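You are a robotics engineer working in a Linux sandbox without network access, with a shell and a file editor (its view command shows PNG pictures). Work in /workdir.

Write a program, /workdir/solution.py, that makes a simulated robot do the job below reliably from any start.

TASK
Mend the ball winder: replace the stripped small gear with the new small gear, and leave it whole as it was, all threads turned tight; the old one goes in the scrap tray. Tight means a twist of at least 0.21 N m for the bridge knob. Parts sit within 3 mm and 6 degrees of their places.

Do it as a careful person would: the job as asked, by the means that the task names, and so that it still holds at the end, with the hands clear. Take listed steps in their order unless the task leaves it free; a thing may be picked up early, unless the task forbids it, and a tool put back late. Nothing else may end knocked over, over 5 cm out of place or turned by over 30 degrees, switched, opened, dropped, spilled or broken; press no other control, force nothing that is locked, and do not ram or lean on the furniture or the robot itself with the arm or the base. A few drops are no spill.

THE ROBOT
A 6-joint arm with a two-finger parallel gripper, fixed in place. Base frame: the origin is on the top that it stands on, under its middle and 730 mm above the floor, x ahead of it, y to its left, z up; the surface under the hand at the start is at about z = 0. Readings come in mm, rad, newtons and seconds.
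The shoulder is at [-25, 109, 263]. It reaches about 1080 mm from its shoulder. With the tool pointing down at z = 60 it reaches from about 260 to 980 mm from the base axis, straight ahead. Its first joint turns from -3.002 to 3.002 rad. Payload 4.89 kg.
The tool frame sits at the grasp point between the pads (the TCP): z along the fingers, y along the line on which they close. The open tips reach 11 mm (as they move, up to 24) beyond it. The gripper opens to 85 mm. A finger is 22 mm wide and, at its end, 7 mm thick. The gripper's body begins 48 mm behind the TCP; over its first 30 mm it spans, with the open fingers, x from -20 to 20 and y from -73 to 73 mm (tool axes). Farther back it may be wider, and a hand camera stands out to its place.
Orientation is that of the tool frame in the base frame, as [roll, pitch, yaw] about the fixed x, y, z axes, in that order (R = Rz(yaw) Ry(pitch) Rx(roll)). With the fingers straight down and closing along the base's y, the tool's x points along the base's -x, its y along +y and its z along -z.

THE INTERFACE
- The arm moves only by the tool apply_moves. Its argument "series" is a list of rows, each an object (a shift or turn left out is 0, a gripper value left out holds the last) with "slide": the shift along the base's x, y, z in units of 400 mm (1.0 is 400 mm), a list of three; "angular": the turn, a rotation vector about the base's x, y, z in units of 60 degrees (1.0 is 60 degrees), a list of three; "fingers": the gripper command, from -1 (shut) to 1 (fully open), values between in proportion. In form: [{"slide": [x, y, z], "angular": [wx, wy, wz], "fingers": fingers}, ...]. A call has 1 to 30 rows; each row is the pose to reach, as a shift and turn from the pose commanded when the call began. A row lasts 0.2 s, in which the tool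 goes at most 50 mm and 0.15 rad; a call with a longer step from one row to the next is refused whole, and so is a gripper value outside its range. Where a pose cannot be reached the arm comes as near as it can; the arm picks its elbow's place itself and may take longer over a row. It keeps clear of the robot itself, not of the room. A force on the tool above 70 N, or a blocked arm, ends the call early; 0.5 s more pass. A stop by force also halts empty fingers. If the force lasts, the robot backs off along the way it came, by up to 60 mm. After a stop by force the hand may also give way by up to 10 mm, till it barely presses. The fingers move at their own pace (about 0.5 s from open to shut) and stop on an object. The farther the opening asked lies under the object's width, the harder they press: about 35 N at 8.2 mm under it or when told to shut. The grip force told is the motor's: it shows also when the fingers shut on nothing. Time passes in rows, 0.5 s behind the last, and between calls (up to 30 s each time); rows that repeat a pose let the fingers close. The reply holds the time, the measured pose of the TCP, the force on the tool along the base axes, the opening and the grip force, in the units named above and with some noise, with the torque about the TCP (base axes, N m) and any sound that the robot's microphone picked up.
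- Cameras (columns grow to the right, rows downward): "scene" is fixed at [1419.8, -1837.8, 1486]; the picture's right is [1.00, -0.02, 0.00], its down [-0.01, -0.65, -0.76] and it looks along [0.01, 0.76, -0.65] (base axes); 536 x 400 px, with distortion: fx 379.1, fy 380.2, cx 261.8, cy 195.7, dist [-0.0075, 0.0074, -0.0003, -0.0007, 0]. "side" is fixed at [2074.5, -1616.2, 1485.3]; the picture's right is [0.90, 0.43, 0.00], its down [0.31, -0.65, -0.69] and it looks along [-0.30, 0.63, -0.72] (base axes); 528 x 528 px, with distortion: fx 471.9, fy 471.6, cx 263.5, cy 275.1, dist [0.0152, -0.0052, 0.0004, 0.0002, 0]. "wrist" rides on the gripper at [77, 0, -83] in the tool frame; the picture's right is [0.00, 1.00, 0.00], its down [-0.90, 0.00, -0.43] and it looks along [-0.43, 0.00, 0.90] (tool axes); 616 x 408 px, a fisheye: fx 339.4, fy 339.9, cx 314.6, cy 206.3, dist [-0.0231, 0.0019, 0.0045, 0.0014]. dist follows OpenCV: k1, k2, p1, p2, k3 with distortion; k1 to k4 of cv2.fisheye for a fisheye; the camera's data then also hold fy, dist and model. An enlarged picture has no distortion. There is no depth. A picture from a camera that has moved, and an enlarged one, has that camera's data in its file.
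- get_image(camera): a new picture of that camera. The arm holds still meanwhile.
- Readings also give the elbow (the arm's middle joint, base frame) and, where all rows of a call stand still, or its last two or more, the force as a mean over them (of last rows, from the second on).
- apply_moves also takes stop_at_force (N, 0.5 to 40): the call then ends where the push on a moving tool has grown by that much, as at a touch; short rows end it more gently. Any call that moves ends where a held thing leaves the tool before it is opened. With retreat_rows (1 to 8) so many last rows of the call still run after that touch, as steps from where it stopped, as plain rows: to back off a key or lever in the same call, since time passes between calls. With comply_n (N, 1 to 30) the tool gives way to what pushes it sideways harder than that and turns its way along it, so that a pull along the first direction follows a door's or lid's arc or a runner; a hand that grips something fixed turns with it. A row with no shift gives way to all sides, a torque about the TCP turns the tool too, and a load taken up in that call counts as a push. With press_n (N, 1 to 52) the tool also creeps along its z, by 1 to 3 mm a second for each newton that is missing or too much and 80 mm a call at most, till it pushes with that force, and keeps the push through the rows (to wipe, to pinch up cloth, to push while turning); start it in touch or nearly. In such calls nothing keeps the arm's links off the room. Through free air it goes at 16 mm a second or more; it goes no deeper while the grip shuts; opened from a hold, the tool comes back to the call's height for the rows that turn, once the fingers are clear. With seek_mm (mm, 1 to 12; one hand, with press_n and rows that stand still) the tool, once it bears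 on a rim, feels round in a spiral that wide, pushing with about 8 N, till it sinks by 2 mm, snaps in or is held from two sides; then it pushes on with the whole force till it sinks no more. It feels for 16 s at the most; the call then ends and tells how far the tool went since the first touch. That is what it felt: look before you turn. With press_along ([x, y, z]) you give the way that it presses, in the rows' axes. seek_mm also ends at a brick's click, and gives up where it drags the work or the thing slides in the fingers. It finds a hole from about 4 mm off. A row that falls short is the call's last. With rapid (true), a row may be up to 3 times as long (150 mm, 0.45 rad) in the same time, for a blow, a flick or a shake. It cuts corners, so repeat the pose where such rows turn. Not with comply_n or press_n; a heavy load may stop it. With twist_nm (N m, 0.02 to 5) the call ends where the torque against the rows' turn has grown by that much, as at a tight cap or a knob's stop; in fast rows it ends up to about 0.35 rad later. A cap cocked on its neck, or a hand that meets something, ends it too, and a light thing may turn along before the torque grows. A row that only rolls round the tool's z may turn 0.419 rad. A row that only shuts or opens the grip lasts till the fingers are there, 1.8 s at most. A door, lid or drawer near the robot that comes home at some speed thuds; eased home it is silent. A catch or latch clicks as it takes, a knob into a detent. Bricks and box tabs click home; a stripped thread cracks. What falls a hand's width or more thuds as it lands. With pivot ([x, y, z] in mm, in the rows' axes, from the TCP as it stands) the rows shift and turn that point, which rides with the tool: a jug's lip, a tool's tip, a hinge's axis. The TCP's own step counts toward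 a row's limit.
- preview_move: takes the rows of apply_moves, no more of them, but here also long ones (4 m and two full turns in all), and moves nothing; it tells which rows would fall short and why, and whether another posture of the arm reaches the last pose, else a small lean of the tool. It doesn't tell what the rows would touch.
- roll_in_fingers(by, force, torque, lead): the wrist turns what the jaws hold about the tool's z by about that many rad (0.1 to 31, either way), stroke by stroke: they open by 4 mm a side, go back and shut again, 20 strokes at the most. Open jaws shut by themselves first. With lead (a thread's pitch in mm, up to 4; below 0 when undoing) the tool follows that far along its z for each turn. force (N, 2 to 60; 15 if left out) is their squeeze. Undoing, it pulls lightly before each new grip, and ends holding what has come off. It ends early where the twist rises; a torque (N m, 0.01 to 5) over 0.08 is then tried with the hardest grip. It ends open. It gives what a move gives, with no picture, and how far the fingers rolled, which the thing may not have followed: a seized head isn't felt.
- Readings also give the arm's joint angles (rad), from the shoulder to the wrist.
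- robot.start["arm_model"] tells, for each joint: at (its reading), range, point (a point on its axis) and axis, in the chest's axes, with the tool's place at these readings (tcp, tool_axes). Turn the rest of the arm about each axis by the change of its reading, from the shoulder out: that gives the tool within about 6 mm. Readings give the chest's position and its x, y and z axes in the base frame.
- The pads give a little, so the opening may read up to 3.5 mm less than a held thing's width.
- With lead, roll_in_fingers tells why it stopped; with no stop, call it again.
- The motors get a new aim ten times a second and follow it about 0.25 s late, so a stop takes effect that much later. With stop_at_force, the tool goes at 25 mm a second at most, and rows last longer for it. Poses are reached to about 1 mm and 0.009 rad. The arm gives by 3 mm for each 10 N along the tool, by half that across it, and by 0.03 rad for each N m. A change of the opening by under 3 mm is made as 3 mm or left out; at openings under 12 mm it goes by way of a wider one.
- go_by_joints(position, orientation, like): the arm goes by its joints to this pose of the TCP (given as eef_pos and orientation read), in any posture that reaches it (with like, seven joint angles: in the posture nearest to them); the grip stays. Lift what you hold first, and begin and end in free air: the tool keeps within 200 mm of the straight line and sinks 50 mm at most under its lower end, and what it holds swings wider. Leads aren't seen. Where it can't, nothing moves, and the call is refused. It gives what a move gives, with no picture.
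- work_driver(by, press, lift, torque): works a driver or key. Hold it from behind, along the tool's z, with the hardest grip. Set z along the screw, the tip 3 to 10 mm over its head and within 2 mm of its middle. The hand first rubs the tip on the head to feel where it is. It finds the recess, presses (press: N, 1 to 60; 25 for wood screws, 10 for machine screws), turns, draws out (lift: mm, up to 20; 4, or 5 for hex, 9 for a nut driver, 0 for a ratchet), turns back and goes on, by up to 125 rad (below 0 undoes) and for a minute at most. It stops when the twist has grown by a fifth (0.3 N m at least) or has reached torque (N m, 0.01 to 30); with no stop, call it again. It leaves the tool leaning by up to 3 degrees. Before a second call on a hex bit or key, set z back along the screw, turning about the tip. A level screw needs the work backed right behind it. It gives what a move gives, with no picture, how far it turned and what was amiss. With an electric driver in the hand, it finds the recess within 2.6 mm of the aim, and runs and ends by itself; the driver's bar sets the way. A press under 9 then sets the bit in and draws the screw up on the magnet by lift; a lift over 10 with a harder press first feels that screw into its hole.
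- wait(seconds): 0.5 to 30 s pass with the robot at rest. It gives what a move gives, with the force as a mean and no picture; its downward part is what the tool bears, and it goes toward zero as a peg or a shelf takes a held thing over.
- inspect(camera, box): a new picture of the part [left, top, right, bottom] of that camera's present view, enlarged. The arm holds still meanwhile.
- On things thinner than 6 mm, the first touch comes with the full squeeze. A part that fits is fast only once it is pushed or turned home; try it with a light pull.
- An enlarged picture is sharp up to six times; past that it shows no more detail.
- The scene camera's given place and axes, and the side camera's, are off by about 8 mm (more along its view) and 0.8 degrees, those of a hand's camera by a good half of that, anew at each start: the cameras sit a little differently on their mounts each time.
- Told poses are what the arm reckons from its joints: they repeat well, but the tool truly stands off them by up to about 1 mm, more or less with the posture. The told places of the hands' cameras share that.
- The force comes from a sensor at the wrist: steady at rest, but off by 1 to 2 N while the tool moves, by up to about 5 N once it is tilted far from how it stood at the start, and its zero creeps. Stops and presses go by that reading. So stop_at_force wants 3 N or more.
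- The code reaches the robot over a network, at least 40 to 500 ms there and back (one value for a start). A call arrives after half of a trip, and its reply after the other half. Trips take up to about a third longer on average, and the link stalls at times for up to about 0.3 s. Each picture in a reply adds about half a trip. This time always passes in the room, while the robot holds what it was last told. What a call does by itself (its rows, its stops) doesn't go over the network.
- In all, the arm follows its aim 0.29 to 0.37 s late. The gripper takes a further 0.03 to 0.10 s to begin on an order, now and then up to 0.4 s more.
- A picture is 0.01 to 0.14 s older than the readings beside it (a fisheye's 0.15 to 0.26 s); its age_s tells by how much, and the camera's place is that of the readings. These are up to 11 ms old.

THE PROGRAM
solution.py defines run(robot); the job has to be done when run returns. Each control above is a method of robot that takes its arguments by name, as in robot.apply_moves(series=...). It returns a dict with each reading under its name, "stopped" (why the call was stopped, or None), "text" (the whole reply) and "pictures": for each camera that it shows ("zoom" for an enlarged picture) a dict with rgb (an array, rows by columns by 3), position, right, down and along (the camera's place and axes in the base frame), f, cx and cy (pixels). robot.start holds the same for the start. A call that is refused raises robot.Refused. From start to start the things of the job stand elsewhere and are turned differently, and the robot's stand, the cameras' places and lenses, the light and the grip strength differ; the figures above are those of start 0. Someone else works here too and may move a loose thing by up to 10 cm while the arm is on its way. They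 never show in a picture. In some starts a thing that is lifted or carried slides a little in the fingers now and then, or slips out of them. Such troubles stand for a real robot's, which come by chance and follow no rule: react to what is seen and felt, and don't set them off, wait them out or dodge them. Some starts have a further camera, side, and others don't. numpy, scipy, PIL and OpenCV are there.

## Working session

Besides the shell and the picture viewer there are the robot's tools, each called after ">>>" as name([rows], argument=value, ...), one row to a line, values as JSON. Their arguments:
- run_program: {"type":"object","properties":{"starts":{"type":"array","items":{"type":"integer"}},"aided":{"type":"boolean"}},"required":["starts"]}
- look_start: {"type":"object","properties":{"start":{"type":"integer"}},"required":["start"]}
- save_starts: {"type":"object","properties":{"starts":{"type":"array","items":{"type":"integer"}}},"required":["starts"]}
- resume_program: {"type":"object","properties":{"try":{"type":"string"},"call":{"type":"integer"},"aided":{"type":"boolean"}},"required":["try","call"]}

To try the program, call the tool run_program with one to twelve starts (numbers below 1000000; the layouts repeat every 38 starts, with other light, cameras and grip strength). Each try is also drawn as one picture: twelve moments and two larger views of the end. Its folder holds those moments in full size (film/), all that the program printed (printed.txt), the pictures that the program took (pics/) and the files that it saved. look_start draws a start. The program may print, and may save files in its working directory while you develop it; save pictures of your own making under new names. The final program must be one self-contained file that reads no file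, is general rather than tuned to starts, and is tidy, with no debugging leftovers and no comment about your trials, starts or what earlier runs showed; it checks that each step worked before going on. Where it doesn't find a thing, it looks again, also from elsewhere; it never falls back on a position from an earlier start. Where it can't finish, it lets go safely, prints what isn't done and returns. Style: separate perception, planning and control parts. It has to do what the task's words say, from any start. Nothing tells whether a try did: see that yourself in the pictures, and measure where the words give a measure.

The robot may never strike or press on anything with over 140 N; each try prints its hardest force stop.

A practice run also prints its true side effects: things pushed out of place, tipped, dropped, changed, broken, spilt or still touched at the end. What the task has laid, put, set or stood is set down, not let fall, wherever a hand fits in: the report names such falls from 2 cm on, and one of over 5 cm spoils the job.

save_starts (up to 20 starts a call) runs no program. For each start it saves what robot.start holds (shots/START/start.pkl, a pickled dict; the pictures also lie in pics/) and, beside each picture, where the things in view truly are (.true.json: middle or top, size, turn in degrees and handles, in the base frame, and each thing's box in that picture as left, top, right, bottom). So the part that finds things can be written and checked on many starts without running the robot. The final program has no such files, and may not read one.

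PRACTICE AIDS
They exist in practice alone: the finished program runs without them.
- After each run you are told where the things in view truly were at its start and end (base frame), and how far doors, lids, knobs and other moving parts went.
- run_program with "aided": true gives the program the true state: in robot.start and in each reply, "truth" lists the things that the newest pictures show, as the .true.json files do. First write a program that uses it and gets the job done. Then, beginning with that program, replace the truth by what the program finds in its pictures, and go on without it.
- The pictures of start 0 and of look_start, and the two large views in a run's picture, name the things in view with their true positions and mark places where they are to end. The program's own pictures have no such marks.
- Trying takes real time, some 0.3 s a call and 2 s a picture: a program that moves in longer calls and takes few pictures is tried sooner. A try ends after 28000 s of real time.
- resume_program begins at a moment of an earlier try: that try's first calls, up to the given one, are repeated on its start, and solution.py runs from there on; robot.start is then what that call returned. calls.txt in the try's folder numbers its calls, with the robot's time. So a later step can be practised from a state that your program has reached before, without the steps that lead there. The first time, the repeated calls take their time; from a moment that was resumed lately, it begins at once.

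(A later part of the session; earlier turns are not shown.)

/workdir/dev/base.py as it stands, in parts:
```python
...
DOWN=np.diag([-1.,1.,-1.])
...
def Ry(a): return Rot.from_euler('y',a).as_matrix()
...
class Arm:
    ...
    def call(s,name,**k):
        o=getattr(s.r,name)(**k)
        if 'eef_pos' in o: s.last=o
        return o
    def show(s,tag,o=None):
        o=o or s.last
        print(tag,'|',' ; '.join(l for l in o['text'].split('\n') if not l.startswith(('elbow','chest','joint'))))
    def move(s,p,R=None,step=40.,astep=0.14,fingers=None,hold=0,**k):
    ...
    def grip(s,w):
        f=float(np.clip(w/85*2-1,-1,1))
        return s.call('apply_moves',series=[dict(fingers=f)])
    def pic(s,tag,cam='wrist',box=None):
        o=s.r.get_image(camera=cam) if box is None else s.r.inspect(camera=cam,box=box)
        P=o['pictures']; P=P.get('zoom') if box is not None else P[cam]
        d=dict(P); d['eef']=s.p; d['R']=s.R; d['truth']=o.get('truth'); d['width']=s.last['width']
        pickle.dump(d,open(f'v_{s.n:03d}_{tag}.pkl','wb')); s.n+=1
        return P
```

View /tmp/l0.png

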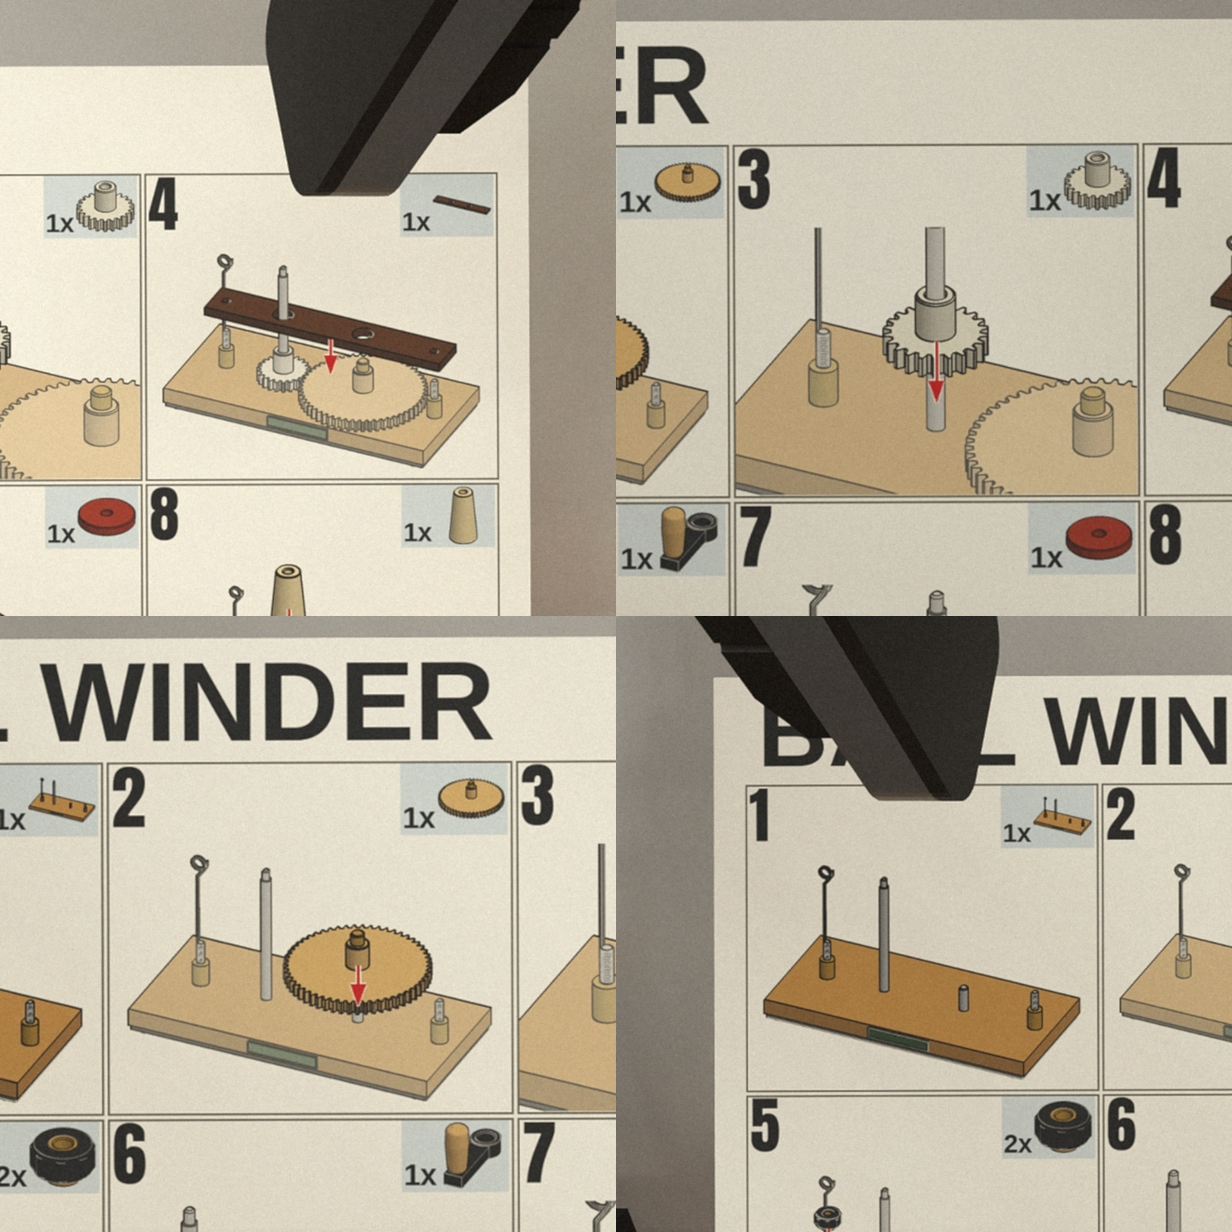

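View /tmp/l1.png

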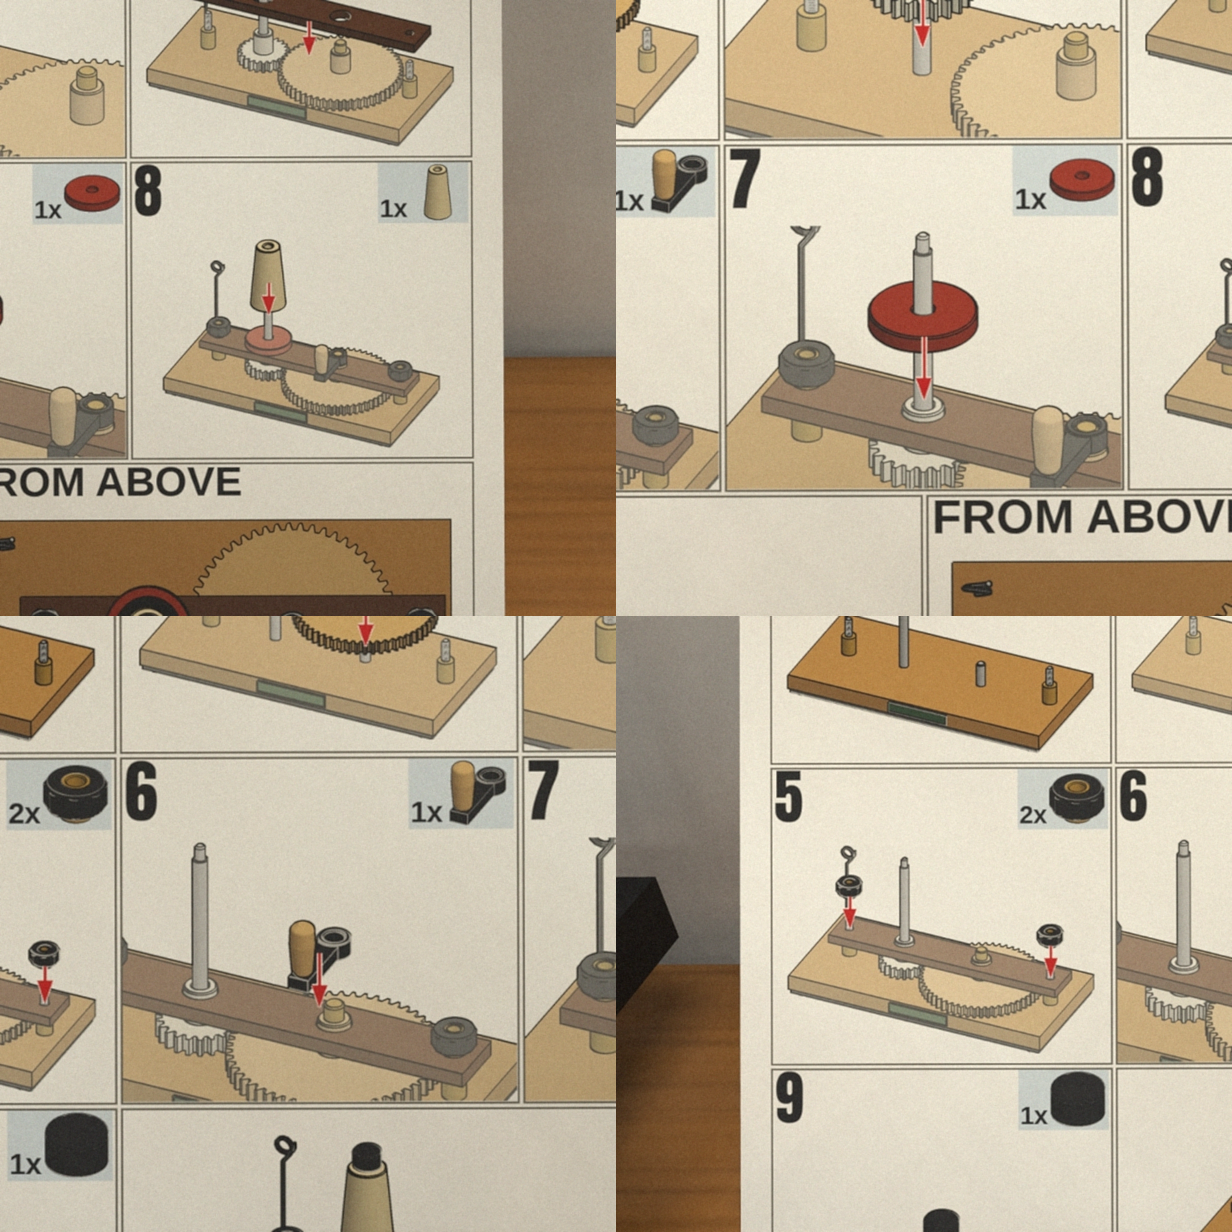

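View /tmp/l2.png

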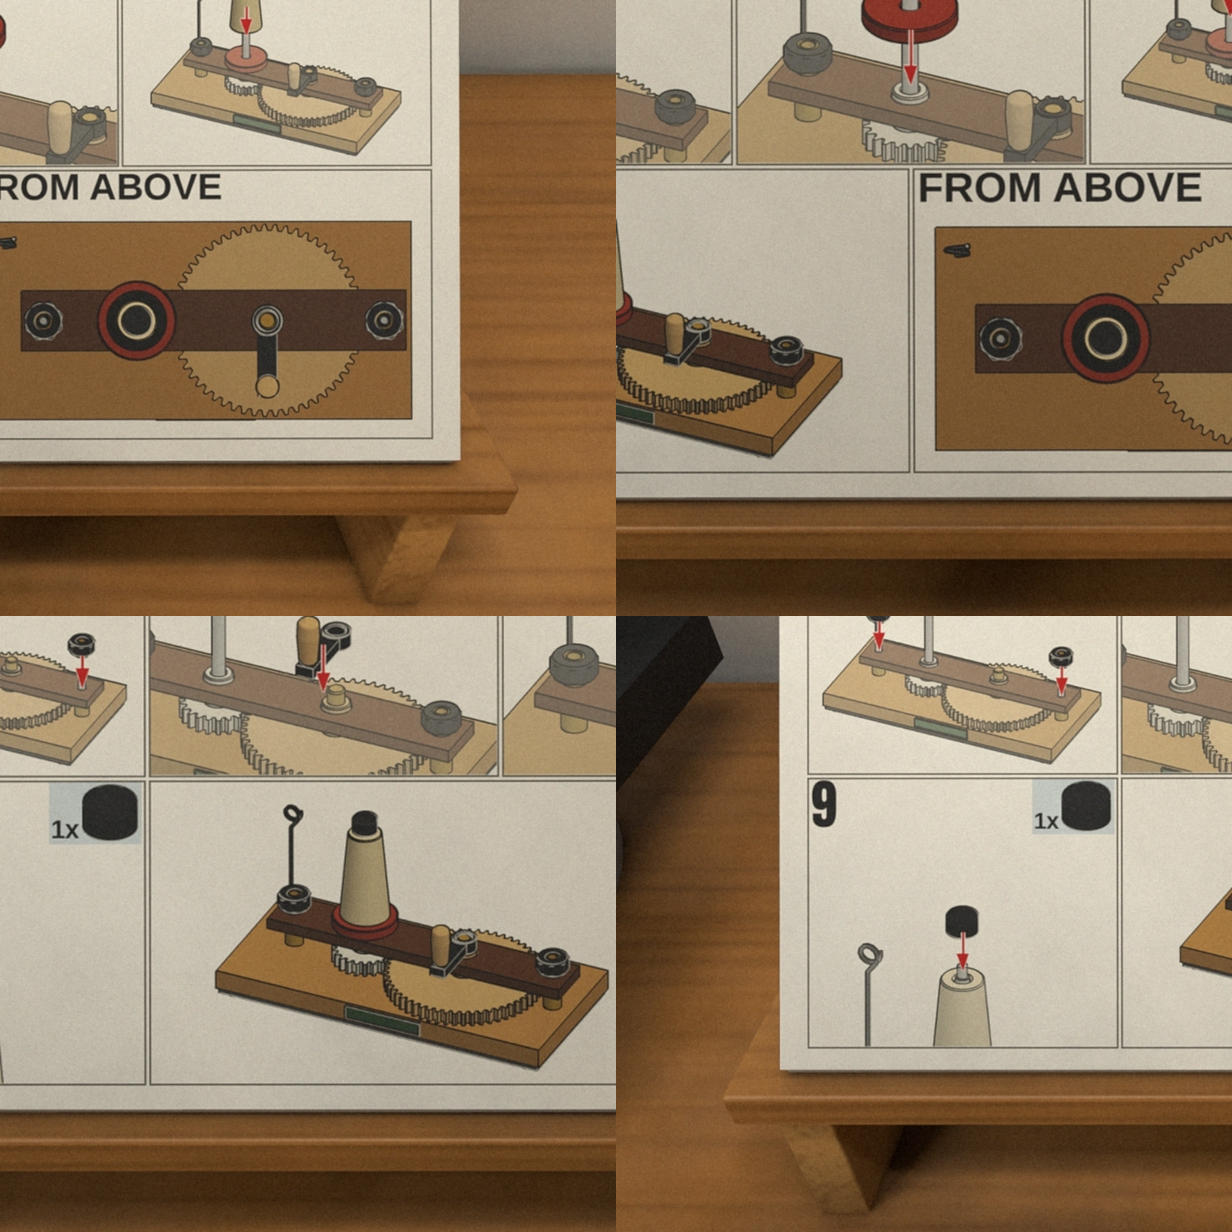

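```bash
cd /workdir && cat >> dev/base.py <<'E'
def truth(o,name):
    return [t for t in (o.get('truth') or []) if t['name']==name]
def proj_fish(P,X):
    d=np.array(X)-P['position']; c=np.array([d@P['right'],d@P['down'],d@P['along']])
    r=np.hypot(c[0],c[1]); th=np.arctan2(r,c[2]); return np.array([P['cx'],P['cy']])+P['f']*th*c[:2]/r
def proj_pin(P,X):
    d=np.array(X)-P['position']; c=np.array([d@P['right'],d@P['down'],d@P['along']])
    return np.array([P['cx'],P['cy']])+P['f']*c[:2]/c[2]
def reach(w): return 11+np.sqrt(57.5**2-(37-(85.4-w)/2)**2)-44
def zoom_at(a,tag,X,half=70):
    R=a.R; P=dict(position=a.p+R@[77,0,-83],right=R@[0,1,0],down=R@[-.9032,0,-.4292],along=R@[-.4292,0,.9032],f=339.4,cx=314.6,cy=206.3)
    q=proj_fish(P,X); q=np.clip(q,[half,half],[616-half,408-half])
    return a.pic(tag,box=[int(q[0]-half),int(q[1]-half),int(q[0]+half),int(q[1]+half)])
SIDE=dict(position=np.array([2074.5, -1616.2, 1485.3]),right=np.array([0.9033, 0.4291, 0.0]),down=np.array([0.3086, -0.6497, -0.6947]),along=np.array([-0.2981, 0.6275, -0.7193]),f=471.9,cx=263.5,cy=275.1)
def side_at(a,tag,X,half=35):
    q=proj_pin(SIDE,X)
    return a.pic(tag,cam='side',box=[int(q[0]-half),int(q[1]-half),int(q[0]+half),int(q[1]+half)])
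def tr(a,*names):
    for n in names:
        for t in truth(a.last,n): print('   TRUE',n,t.get('centre'),t['yaw'],t.get('tilt'),t.get('foot_top_z'))
E
cat > dev/e1.py <<'E'
import time
def run(robot):
    t0=time.time()
    a=Arm(robot)
    print(type(robot.start['truth']), robot.start['truth'][:1] if isinstance(robot.start['truth'],list) else robot.start['truth'].keys())
    a.move([265,430,260],DOWN,fingers=0.1); a.show('above')
    a.move([265,430,192],DOWN,step=20,hold=1); a.show('down')
    a.grip(0); a.show('grip')
    a.pic('cap'); zoom_at(a,'capz',[265,430,176]); side_at(a,'side',[265,430,230])
    for dz in (1,2,3,4,6,8,11,14,20,30):
        a.move([265,430,192+dz],DOWN,hold=2); a.show(f'pull{dz}')
    a.move([265,430,260],DOWN); a.pic('shaft'); tr(a,'end cap'); zoom_at(a,'shaftz',[265,430,170],50)
    a.move([400,680,200],DOWN); a.move([400,680,42],DOWN)
    a.move([400,680,30],DOWN,step=2,stop_at_force=4); a.show('set')
    a.grip(45); a.move([400,680,120],DOWN); a.pic('cap'); tr(a,'end cap')
    a.move([400,680,260],DOWN)
    a.move([265,430,260],DOWN,fingers=0.3); a.move([265,430,160],DOWN,step=20,hold=1); a.grip(0); a.show('cone')
    a.pic('cone')
    a.move([265,430,275],DOWN,step=8); a.show('up'); a.pic('cone'); tr(a,'winding cone')
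    a.move([200,730,275],DOWN); a.move([200,730,97],DOWN); a.move([200,730,80],DOWN,step=2,stop_at_force=4); a.show('set')
    a.grip(60); a.move([200,730,260],DOWN); a.pic('cone'); tr(a,'winding cone')
    a.move([400,430,260],DOWN); 
    T=Ry(np.radians(65))@DOWN
    a.move([330,430,220],T,fingers=0.85); a.show('tilt'); print(a.last['joint angles'])
    a.pic('plat'); side_at(a,'side',[400,430,230],50)
    zoom_at(a,'tip',[265,430,170],50)
    print('real',time.time()-t0)
E
cat dev/base.py dev/e1.py > solution.py
```

```text
(no output)
```

>>> run_program(starts=[0], aided=true)

```text
start 0: the program ran to its end; ended at 52 s after 43 calls; force stops 0; side effects: none; picture: runs/005_start0/film.png
truly, at the start (base frame, mm): wooden gear middle [265.0, 525.0, 58.0], turned 90.0 degrees; new small gear middle [453.0, 254.0, 27.0], turned -142.0 degrees; gear bridge middle [265.0, 486.0, 61.0], turned 90.0 degrees; platter middle [265.0, 430.0, 75.0], turned 90.0 degrees; winding cone middle [265.0, 430.0, 122.0], turned 90.0 degrees; bridge knob middle [265.0, 362.0, 75.0], turned 90.0 degrees; bridge knob middle [265.0, 610.0, 75.0], turned 90.0 degrees; winder crank middle [288.0, 525.0, 95.0], turned 90.0 degrees; end cap middle [265.0, 430.0, 174.0], turned 90.0 degrees; stripped small gear middle [265.0, 430.0, 52.0], turned 90.0 degrees; winder scrap top [370.0, 770.0, 13.0], turned 90.0 degrees; ball winder base middle [265.0, 475.0, 93.0], turned 90.0 degrees; ball winder kit board middle [310.0, 480.0, 5.0], turned 90.0 degrees; ball winder leaflet middle [7.0, 480.0, 213.0], turned 90.0 degrees
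truly, at the end (base frame, mm): wooden gear middle [265.0, 525.0, 58.0], turned 90.0 degrees; new small gear middle [453.0, 254.0, 27.0], turned -142.0 degrees; gear bridge middle [265.0, 486.0, 61.0], turned 90.0 degrees; platter middle [265.0, 430.0, 75.0], turned 90.0 degrees; winding cone middle [200.0, 730.0, 51.0], turned 90.0 degrees; bridge knob middle [265.0, 362.0, 75.0], turned 90.0 degrees; bridge knob middle [265.0, 610.0, 75.0], turned 90.0 degrees; winder crank middle [288.0, 525.0, 95.0], turned 90.0 degrees; stripped small gear middle [265.0, 430.0, 52.0], turned 90.0 degrees; winder scrap top [370.0, 772.0, 13.0], turned 90.0 degrees; ball winder base middle [265.0, 475.0, 93.0], turned 90.0 degrees; ball winder kit board middle [310.0, 480.0, 5.0], turned 90.0 degrees; ball winder leaflet middle [7.0, 480.0, 213.0], turned 90.0 degrees; scrap tray middle [370.0, 772.0, 23.0], turned 90.0 degrees
.04, -0.01] ; width: 22.0 ; gripper_force: 34.4
pull11 | clock: 13.4 ; eef_pos: [265.9, 430.1, 202.9] ; orientation: [-3.14, -0.004, -3.138] ; ft_force: [0.0, 0.5, 0.0] ; mean force: [-0.11, 0.31, -0.18] ; torque: [-0.06, 0.0, -0.01] ; width: 22.0 ; gripper_force: 34.5
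pull14 | clock: 14.6 ; eef_pos: [264.9, 430.3, 206.1] ; orientation: [-3.14, -0.004, 3.136] ; ft_force: [-0.1, -0.1, 0.0] ; mean force: [-0.28, 0.1, -0.18] ; torque: [0.02, -0.01, -0.01] ; width: 22.0 ; gripper_force: 34.6
pull20 | clock: 15.9 ; eef_pos: [264.8, 430.3, 211.7] ; orientation: [-3.14, 0.006, -3.136] ; ft_force: [-0.5, 0.7, 0.0] ; mean force: [-0.41, 0.61, -0.21] ; torque: [-0.1, -0.06, -0.01] ; width: 22.0 ; gripper_force: 34.3
pull30 | clock: 17.1 ; eef_pos: [264.9, 429.9, 221.9] ; orientation: [3.135, -0.003, 3.136] ; ft_force: [-0.3, 0.2, 0.2] ; mean force: [-0.3, 0.22, 0.1] ; torque: [-0.03, -0.05, -0.01] ; width: 22.0 ; gripper_force: 34.8
   TRUE end cap [265.0, 430.0, 242.0] 90.0 1 [234.0, 250.0]
set | clock: 23.8 ; eef_pos: [400.2, 680.4, 35.2] ; orientation: [-3.138, 0.002, -3.14] ; ft_force: [-0.1, 0.3, 0.8] ; torque: [-0.04, -0.02, 0.01] ; width: 22.0 ; gripper_force: 34.5 ; stopped in row 7: the force on the tool changed by as much as was asked; the commanded pose now lies on the row's line, as far along as the tool got
   TRUE end cap [400.0, 680.0, 17.0] 90.0 0 [9.0, 25.0]
cone | clock: 33.7 ; eef_pos: [265.4, 430.1, 160.5] ; orientation: [3.14, 0.002, -3.138] ; ft_force: [0.5, 0.8, -0.2] ; mean force: [0.32, 0.42, 0.1] ; torque: [-0.06, 0.03, 0.0] ; width: 34.0 ; gripper_force: 34.8
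up | clock: 37.5 ; eef_pos: [264.7, 429.8, 274.9] ; orientation: [-3.135, 0.002, 3.136] ; ft_force: [-0.5, 0.5, -1.0] ; torque: [-0.05, -0.07, -0.01] ; width: 34.0 ; gripper_force: 33.9
   TRUE winding cone [265.0, 429.0, 236.0] 89.0 1 [194.0, 279.0]
set | clock: 43.4 ; eef_pos: [200.8, 730.9, 89.5] ; orientation: [3.14, 0.0, -3.14] ; ft_force: [0.3, 0.1, 1.0] ; torque: [-0.01, -0.03, -0.01] ; width: 34.0 ; gripper_force: 34.9 ; stopped in row 6: the force on the tool changed by as much as was asked; the commanded pose now lies on the row's line, as far along as the tool got
   TRUE winding cone [200.0, 730.0, 51.0] 90.0 0 [9.0, 93.0]
tilt | clock: 51.5 ; eef_pos: [330.0, 430.8, 220.2] ; orientation: [3.136, -1.126, -3.131] ; ft_force: [0.7, 0.6, 1.6] ; torque: [0.0, -0.08, 0.02] ; width: 79.2 ; gripper_force: 0.0
[0.517, 0.628, 0.0, 1.461, 1.019, 1.112, 0.234]
real 31.26270055770874
```

```bash
cd /workdir; ls runs runs/*/pics | tail -30
```

```text
000_scene.json
000_scene.png
000_side.json
000_side.png
000_wrist.json
000_wrist.png
004_wrist.json
004_wrist.png
005_zoom.json
005_zoom.png
006_zoom.json
006_zoom.png
021_wrist.json
021_wrist.png
022_zoom.json
022_zoom.png
029_wrist.json
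029_wrist.png
035_wrist.json
035_wrist.png
038_wrist.json
038_wrist.png
045_wrist.json
045_wrist.png
049_wrist.json
049_wrist.png
050_zoom.json
050_zoom.png
051_zoom.json
051_zoom.png
```

```bash
cd /workdir; head -c 4500 runs/005_start0/printed.txt; cat > dev/mont.py <<'E'
import sys
from PIL import Image, ImageDraw
import glob
def mont(fs,out,cols=3,w=616):
    ims=[Image.open(f).convert('RGB') for f in fs]
    ims=[im.resize((w,int(im.height*w/im.width))) for im in ims]
    rows=[ims[i:i+cols] for i in range(0,len(ims),cols)]
    H=sum(max(i.height for i in r) for r in rows)
    W=Image.new('RGB',(w*min(cols,len(ims)),H)); y=0;k=0
    d=ImageDraw.Draw(W)
    for r in rows:
        for j,im in enumerate(r):
            W.paste(im,(j*w,y)); d.text((j*w+3,y+3),'/'.join(fs[k].split('/')[-3::2]),fill=(255,255,0)); k+=1
        y+=max(i.height for i in r)
    W.save(out)
if __name__=='__main__':
    cols=int(sys.argv[1]); w=int(sys.argv[2]); mont(sys.argv[3:],'/tmp/m.png',cols,w)
E
python3 dev/mont.py 3 520 runs/005_start0/pics/0{04,05,06,22,35,38,49,50,51}*.png
```

```text
<class 'list'> [{'name': 'wooden gear', 'centre': [265.0, 525.0, 58.0], 'size': [135.0, 135.0, 47.0], 'yaw': 90.0, 'tilt': 0, 'foot_top_z': [34.0, 81.0]}]
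above | clock: 1.7 ; eef_pos: [265.0, 429.9, 260.1] ; orientation: [3.141, 0.003, 3.138] ; ft_force: [0.0, 0.9, -0.6] ; torque: [-0.12, 0.01, 0.0] ; width: 47.1 ; gripper_force: 0.0
down | clock: 3.3 ; eef_pos: [265.0, 430.1, 192.1] ; orientation: [-3.142, 0.0, -3.136] ; ft_force: [-0.3, -0.1, 0.1] ; torque: [0.01, -0.05, 0.0] ; width: 47.1 ; gripper_force: 0.1
grip | clock: 4.4 ; eef_pos: [265.1, 429.8, 192.2] ; orientation: [-3.141, -0.007, -3.138] ; ft_force: [-0.5, -1.0, 1.1] ; mean force: [-0.59, -0.7, 0.71] ; torque: [-0.08, -0.02, 0.0] ; width: 22.0 ; gripper_force: 34.6
pull1 | clock: 5.9 ; eef_pos: [264.9, 429.8, 192.2] ; orientation: [-3.141, -0.002, -3.137] ; ft_force: [-0.3, -4.4, 1.0] ; mean force: [-0.1, -4.2, 0.89] ; torque: [0.08, 0.13, -0.01] ; width: 22.0 ; gripper_force: 34.8
pull2 | clock: 7.1 ; eef_pos: [264.8, 429.8, 192.2] ; orientation: [3.14, 0.004, 3.138] ; ft_force: [0.5, -4.0, -4.4] ; mean force: [0.63, -3.81, -4.48] ; torque: [0.17, 0.08, 0.02] ; width: 22.0 ; gripper_force: 34.9
pull3 | clock: 8.4 ; eef_pos: [264.7, 430.3, 197.1] ; orientation: [-3.14, -0.001, 3.136] ; ft_force: [0.5, 0.0, -0.2] ; mean force: [0.09, -1.11, -0.31] ; torque: [-0.11, 0.05, -0.01] ; width: 22.0 ; gripper_force: 34.6 ; heard: pop
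pull4 | clock: 9.6 ; eef_pos: [265.2, 430.1, 195.8] ; orientation: [-3.14, -0.004, -3.138] ; ft_force: [-2.1, -0.3, 0.3] ; mean force: [-2.08, -0.44, 0.53] ; torque: [-0.1, 0.09, 0.0] ; width: 22.0 ; gripper_force: 34.3
pull6 | clock: 10.9 ; eef_pos: [264.9, 429.8, 197.8] ; orientation: [-3.138, 0.005, -3.138] ; ft_force: [-1.0, 0.2, -0.2] ; mean force: [-1.05, 0.12, -0.32] ; torque: [-0.1, 0.04, -0.01] ; width: 22.0 ; gripper_force: 35.0
pull8 | clock: 12.1 ; eef_pos: [264.7, 430.2, 200.9] ; orientation: [3.135, 0.005, 3.137] ; ft_force: [-0.4, 0.2, -0.9] ; mean force: [-0.63, -0.29, -0.94] ; torque: [-0.02, -0.04, -0.01] ; width: 22.0 ; gripper_force: 34.4
pull11 | clock: 13.4 ; eef_pos: [265.9, 430.1, 202.9] ; orientation: [-3.14, -0.004, -3.138] ; ft_force: [0.0, 0.5, 0.0] ; mean force: [-0.11, 0.31, -0.18] ; torque: [-0.06, 0.0, -0.01] ; width: 22.0 ; gripper_force: 34.5
pull14 | clock: 14.6 ; eef_pos: [264.9, 430.3, 206.1] ; orientation: [-3.14, -0.004, 3.136] ; ft_force: [-0.1, -0.1, 0.0] ; mean force: [-0.28, 0.1, -0.18] ; torque: [0.02, -0.01, -0.01] ; width: 22.0 ; gripper_force: 34.6
pull20 | clock: 15.9 ; eef_pos: [264.8, 430.3, 211.7] ; orientation: [-3.14, 0.006, -3.136] ; ft_force: [-0.5, 0.7, 0.0] ; mean force: [-0.41, 0.61, -0.21] ; torque: [-0.1, -0.06, -0.01] ; width: 22.0 ; gripper_force: 34.3
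pull30 | clock: 17.1 ; eef_pos: [264.9, 429.9, 221.9] ; orientation: [3.135, -0.003, 3.136] ; ft_force: [-0.3, 0.2, 0.2] ; mean force: [-0.3, 0.22, 0.1] ; torque: [-0.03, -0.05, -0.01] ; width: 22.0 ; gripper_force: 34.8
   TRUE end cap [265.0, 430.0, 242.0] 90.0 1 [234.0, 250.0]
set | clock: 23.8 ; eef_pos: [400.2, 680.4, 35.2] ; orientation: [-3.138, 0.002, -3.14] ; ft_force: [-0.1, 0.3, 0.8] ; torque: [-0.04, -0.02, 0.01] ; width: 22.0 ; gripper_force: 34.5 ; stopped in row 7: the force on the tool changed by as much as was asked; the commanded pose now lies on the row's line, as far along as the tool got
   TRUE end cap [400.0, 680.0, 17.0] 90.0 0 [9.0, 25.0]
cone | clock: 33.7 ; eef_pos: [265.4, 430.1, 160.5] ; orientation: [3.14, 0.002, -3.138] ; ft_force: [0.5, 0.8, -0.2] ; mean force: [0.32, 0.42, 0.1] ; torque: [-0.06, 0.03, 0.0] ; width: 34.0 ; gripper_force: 34.8
up | clock: 37.5 ; eef_pos: [264.7, 429.8, 274.9] ; orientation: [-3.135, 0.002, 3.136] ; ft_force: [-0.5, 0.5, -1.0] ; torque: [-0.05, -0.07, -0.01] ; width: 34.0 ; gripper_force: 33.9
   TRUE winding cone [265.0, 429.0, 236.0] 89.0 1 [194.0, 279.0]
set | clock: 43.4 ; eef_pos: [200.8, 730.9, 89.5] ; orientation: [3.14, 0.0, -3.14] ; ft_force: [0.3, 0.1, 1.0] ; torque: [-0.01, -0.03, -0.01] ; width: 34.0 ; gripper_force: 34.9 ; stopped in row 6: the force on the tool changed by as much as was asked; the commanded pose now lies on the row's line, as far along as the tool got
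   TRUE winding cone [200.0, 730.0, 51.0] 90.0 0 [9.0, 93.0]
tilt | clock: 51.5 ; eef_pos: [330.0, 430.8, 220.2] ; orientation: [3.136, -1.126, -3.131] ; ft_force: [0.7, 0.6, 1.6] ; torque: [0.0, -0.08, 0.02] ; width: 79.2 ; gripper_force: 0.0
[0.517, 0.628, 0.0, 1.461, 1.019, 1.112
```

View /tmp/m.png

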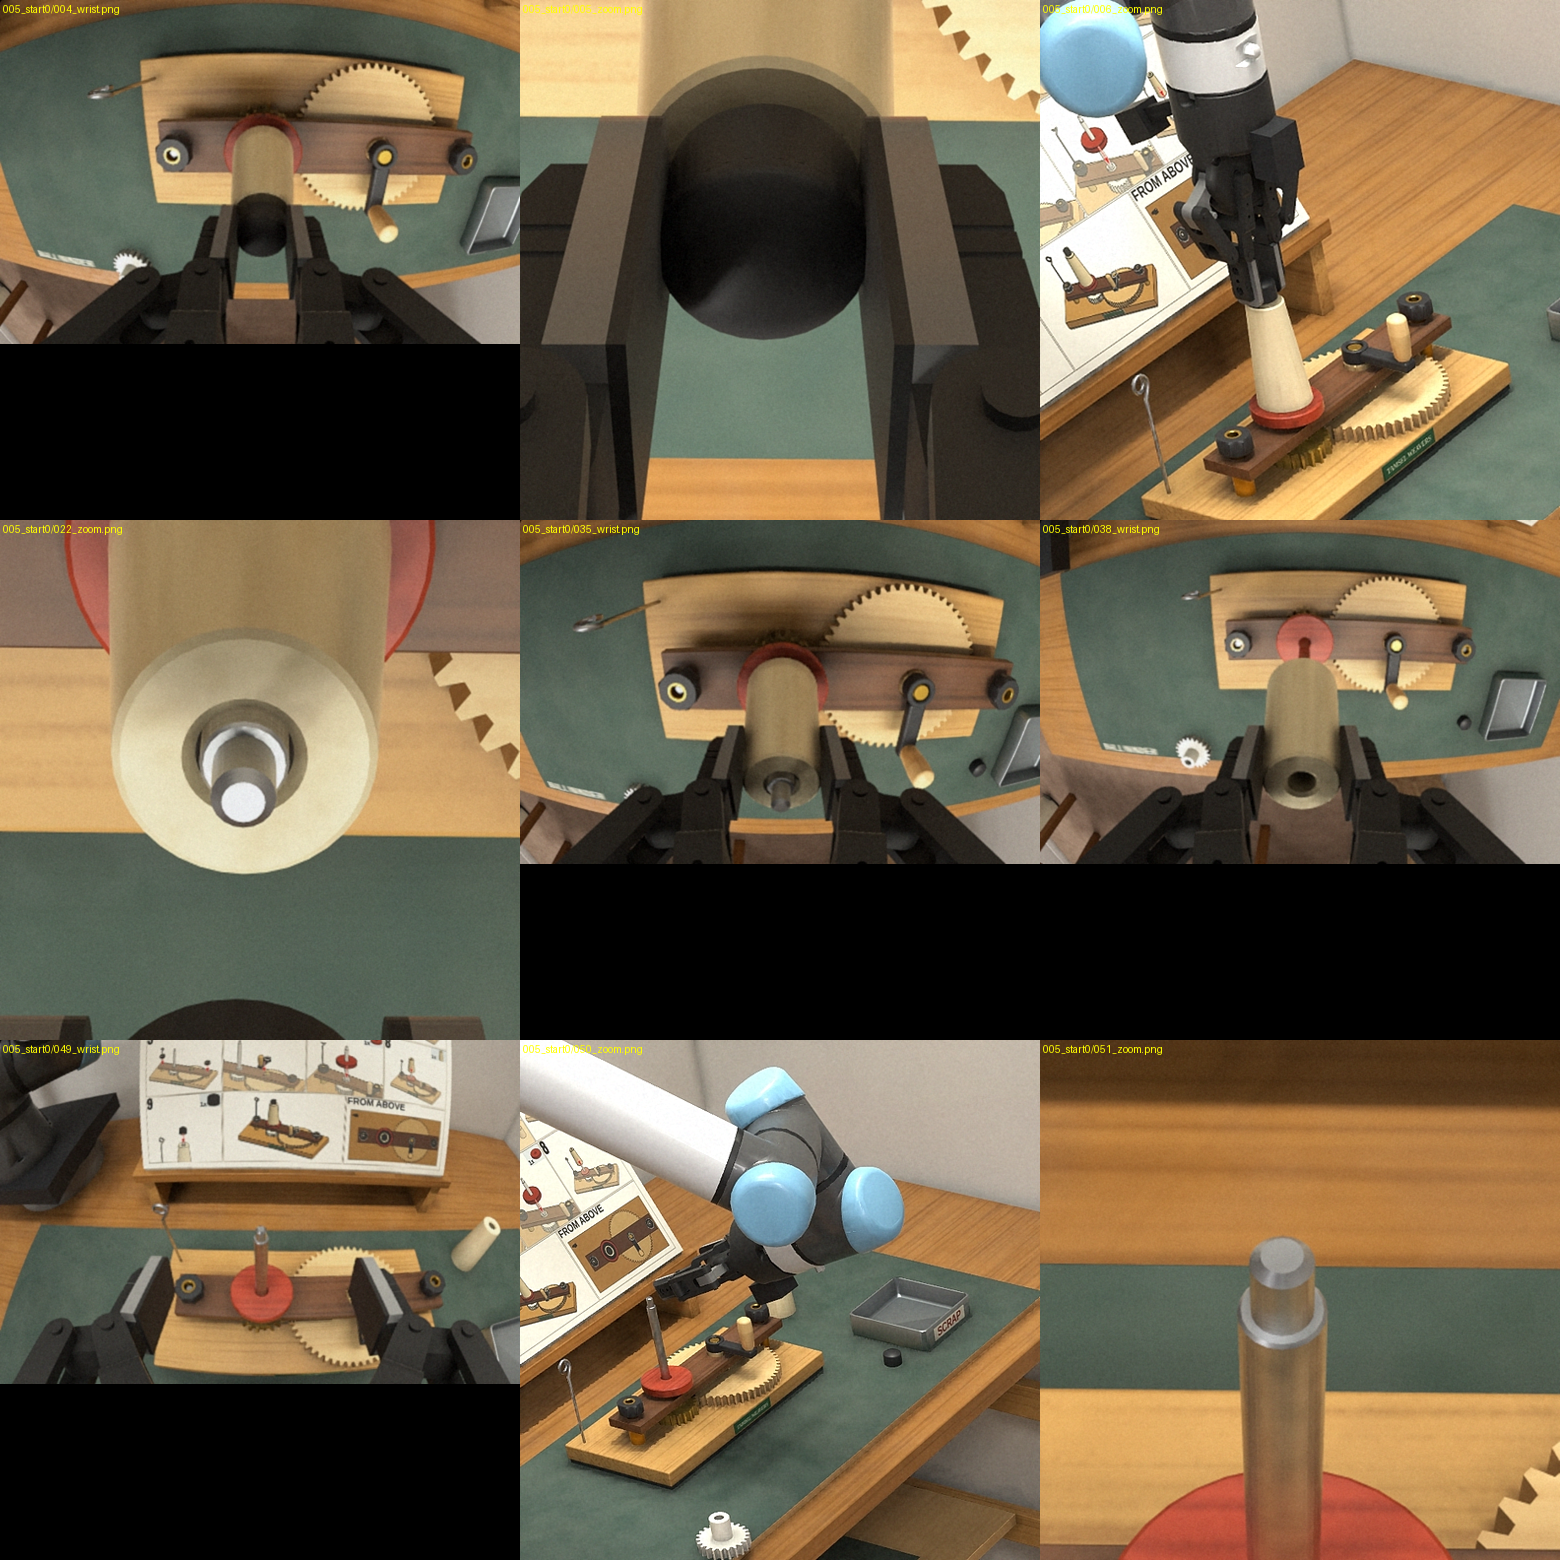

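```bash
cd /workdir && cat > dev/e1.py <<'E'
import time
def run(robot):
    a=Arm(robot)
    a.move([550,100,450],DOWN); a.move([600,-300,450],DOWN)
    X=np.array([600,-300,450.])
    d=X-SIDE['position']; d/=np.linalg.norm(d)
    # tool y along the view, tool z square to it
    h=np.cross(d,[0,0,1]); h/=np.linalg.norm(h); z=np.cross(d,h); z*=-np.sign(z[2])
    for k,(tag,y) in enumerate((('y',d),('x',np.cross(z,-d)))):
        R=np.column_stack([np.cross(y,z),y,z])
        print(Rot.from_matrix(R@DOWN.T).as_rotvec())
        a.move(X,R); a.show(tag)
        for w in ((85,30) if k else (85,28)):
            a.grip(w)
            side_at(a,tag,X-z*90,35)
E
cat dev/base.py dev/e1.py > solution.py
```

```text
(no output)
```

>>> run_program(starts=[0], aided=true)

```text
start 0: the program ran to its end; ended at 16 s after 12 calls; force stops 0; side effects: none; picture: runs/006_start0/film.png
truly, at the start (base frame, mm): wooden gear middle [265.0, 525.0, 58.0], turned 90.0 degrees; new small gear middle [453.0, 254.0, 27.0], turned -142.0 degrees; gear bridge middle [265.0, 486.0, 61.0], turned 90.0 degrees; platter middle [265.0, 430.0, 75.0], turned 90.0 degrees; winding cone middle [265.0, 430.0, 122.0], turned 90.0 degrees; bridge knob middle [265.0, 362.0, 75.0], turned 90.0 degrees; bridge knob middle [265.0, 610.0, 75.0], turned 90.0 degrees; winder crank middle [288.0, 525.0, 95.0], turned 90.0 degrees; end cap middle [265.0, 430.0, 174.0], turned 90.0 degrees; stripped small gear middle [265.0, 430.0, 52.0], turned 90.0 degrees; winder scrap top [370.0, 770.0, 13.0], turned 90.0 degrees; ball winder base middle [265.0, 475.0, 93.0], turned 90.0 degrees; ball winder kit board middle [310.0, 480.0, 5.0], turned 90.0 degrees; ball winder leaflet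 middle [7.0, 480.0, 213.0], turned 90.0 degrees
truly, at the end (base frame, mm): wooden gear middle [265.0, 525.0, 58.0], turned 90.0 degrees; new small gear middle [453.0, 254.0, 27.0], turned -142.0 degrees; gear bridge middle [265.0, 486.0, 61.0], turned 90.0 degrees; platter middle [265.0, 430.0, 75.0], turned 90.0 degrees; winding cone middle [265.0, 430.0, 122.0], turned 90.0 degrees; winder crank middle [288.0, 525.0, 95.0], turned 90.0 degrees; stripped small gear middle [265.0, 430.0, 52.0], turned 90.0 degrees; winder scrap top [370.0, 770.0, 13.0], turned 90.0 degrees
[-0.45344166 -0.20305547  0.82526918]
y | clock: 7.6 ; eef_pos: [599.4, -299.3, 450.5] ; orientation: [-2.656, -0.002, -2.298] ; ft_force: [-0.1, 0.6, 0.5] ; torque: [-0.08, 0.01, -0.01] ; width: 85.1 ; gripper_force: 0.0
[-0.57935096  0.22096286  2.35463002]
x | clock: 12.9 ; eef_pos: [600.6, -299.8, 450.0] ; orientation: [-3.112, -0.482, -0.81] ; ft_force: [0.0, 0.6, 0.4] ; torque: [-0.08, 0.03, 0.0] ; width: 27.9 ; gripper_force: 0.1 ; out of reach, approached as far as the arm can: row 12 (row 12: joint 6 at its end (1 is at the shoulder); short by 1.0 mm and 0.07 rad)
```

```bash
cd /workdir; cat > /tmp/g.py <<'E'
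import pickle,glob,numpy as np,cv2
out=[]
for f in sorted(glob.glob('runs/006_start0/v_*.pkl')):
    P=pickle.load(open(f,'rb')); R=P['R']; p=P['eef']
    ax=0 if '_y' in f else 1
    s=3
    u,v=np.meshgrid(np.arange(-130*s,130*s)/s,np.arange(-230*s,40*s)/s)
    X=p+u[...,None]*R[:,ax]+v[...,None]*R[:,2]
    d=X-P['position']; z=d@P['along']
    im=cv2.remap(P['rgb'],(P['cx']+P['f']*(d@P['right'])/z).astype('f4'),(P['cy']+P['f']*(d@P['down'])/z).astype('f4'),cv2.INTER_CUBIC)
    im=(255*(im/255.)**0.6).astype('u1')
    for k in range(-120,130,20):
        cv2.line(im,((k+130)*s,0),((k+130)*s,8),(255,0,0)); cv2.putText(im,str(k),((k+130)*s-10,20),0,0.35,(255,0,0))
        for j in range(-220,40,20): cv2.circle(im,((k+130)*s,(j+230)*s),1,(255,0,0),-1)
    for j in range(-220,40,20): cv2.putText(im,str(j),(0,(j+230)*s),0,0.35,(255,0,0))
    out.append(im)
cv2.imwrite('/tmp/m.png',np.vstack([np.hstack(out[:2]),np.hstack(out[2:])])[...,::-1])
E
python3 /tmp/g.py
```

```text
(no output)
```

View /tmp/m.png

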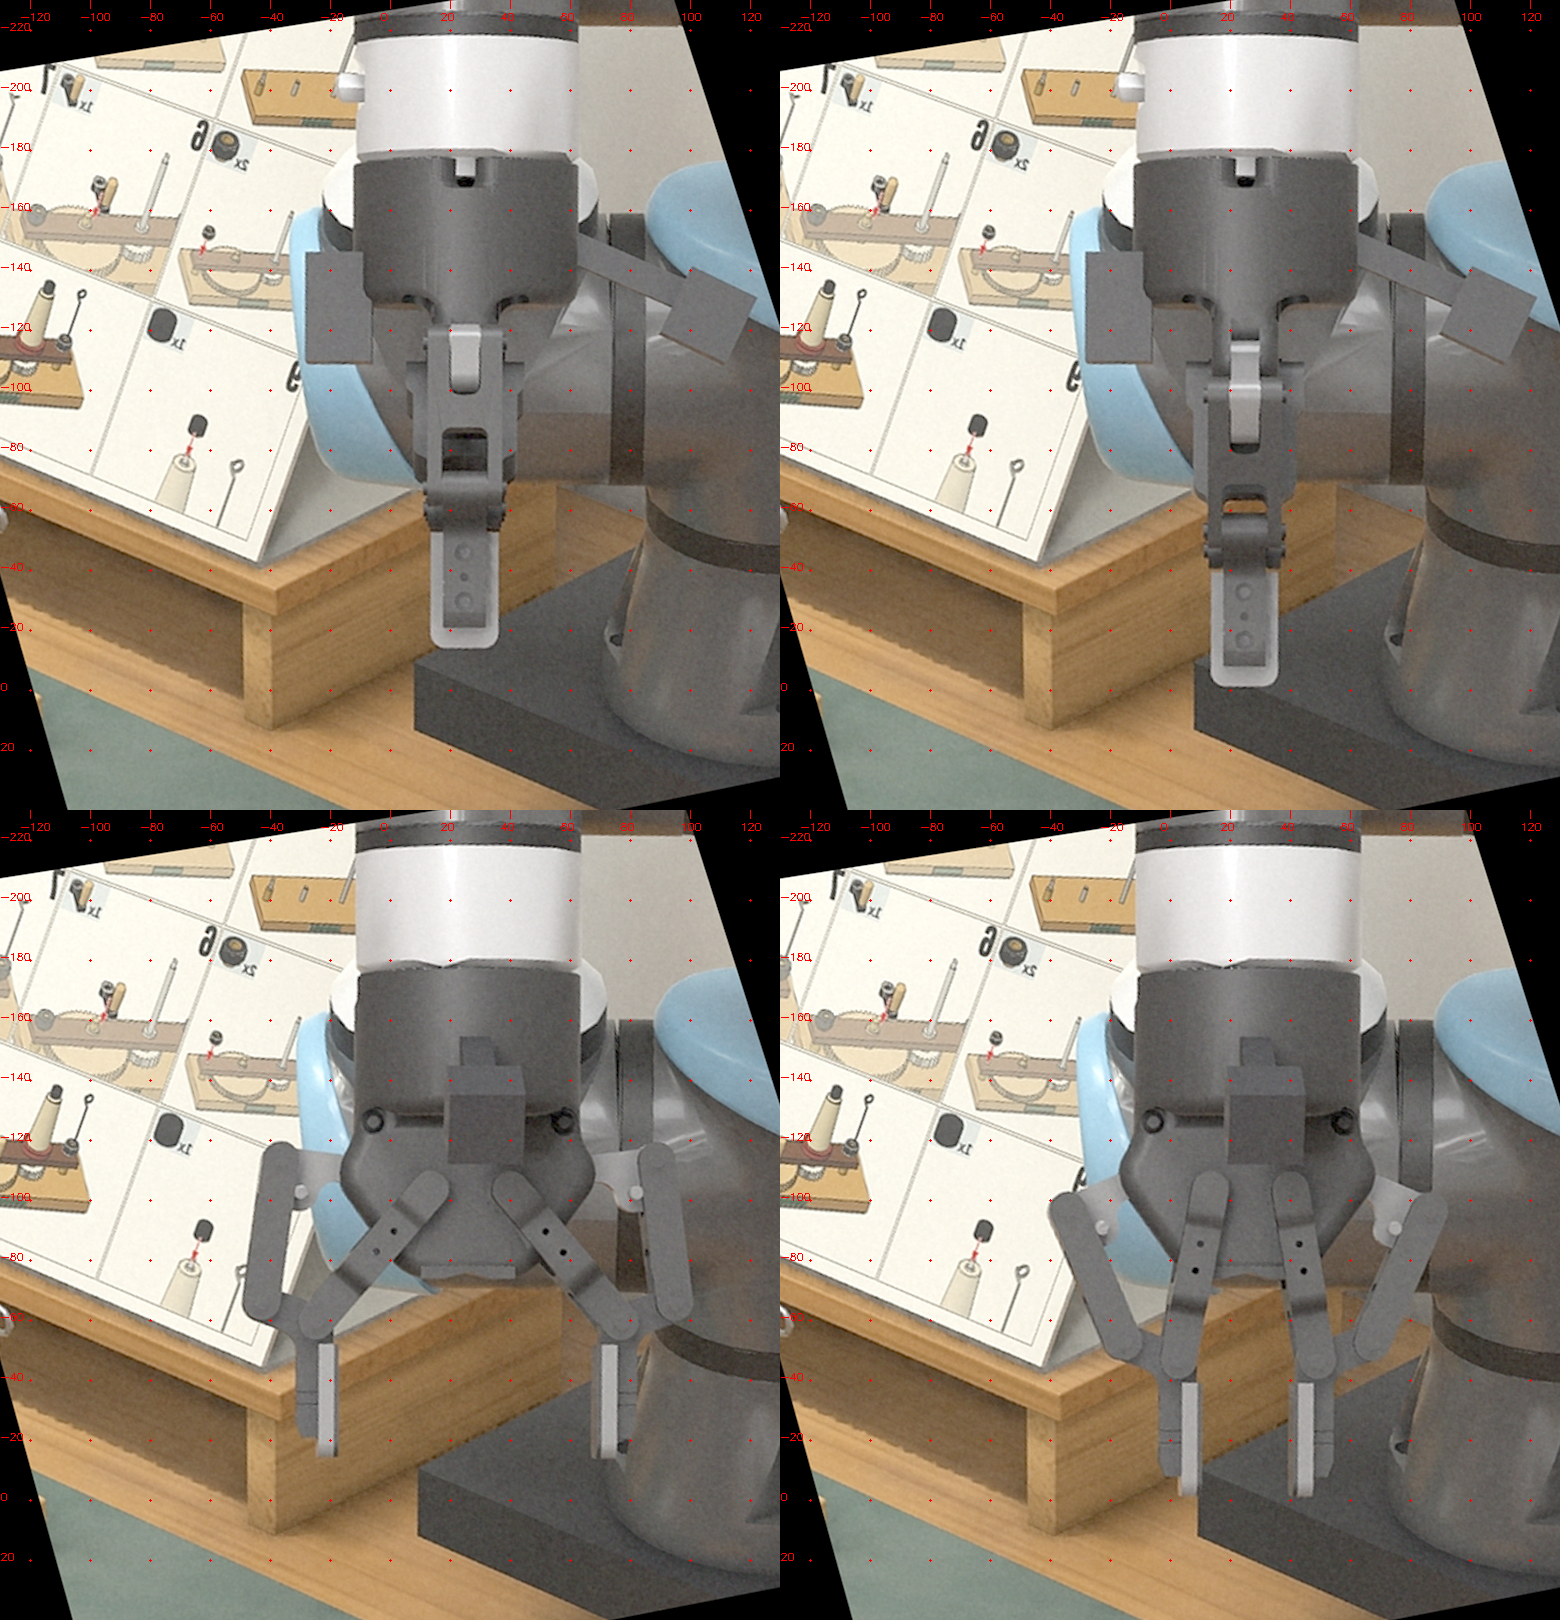

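```bash
cd /workdir && cat > dev/e1.py <<'E'
import time
def run(robot):
    a=Arm(robot)
    a.move([400,430,260],DOWN)
    def e(tag): print(tag,a.last['clock'],a.p,np.round(Rot.from_matrix(a.R@DOWN.T).as_rotvec(),4),a.last['ft_force'],a.last['torque'])
    e('s')
    for i in range(5): a.call('wait',seconds=1); e('wait')
    for i in range(5): a.call('apply_moves',series=[dict(slide=[0,0,0])]); e('zero')
    for i in range(5): a.call('apply_moves',series=[dict(slide=[0.2/400,0,0])]); e('+.2')
    for i in range(5): a.call('apply_moves',series=[dict(slide=[-0.2/400,0,0])]); e('-.2')
    for i in range(5): a.call('apply_moves',series=[dict(slide=[0,0,-5/400])]); e('dz')
    for i in range(5): a.call('apply_moves',series=[dict(slide=[0,0,5/400])]*4); e('dz hold')
    for i in range(4): a.call('apply_moves',series=[dict(slide=[0,0,(-1)**i*30/400])]*4); e('dz hold'); a.call('wait',seconds=1); e('wait')
    for i in range(4): a.call('apply_moves',series=[dict(slide=[0,(-1)**i*30/400,0])]*1); e('dy'); a.call('wait',seconds=1); e('wait')
E
cat dev/base.py dev/e1.py > solution.py
```

```text
(no output)
```

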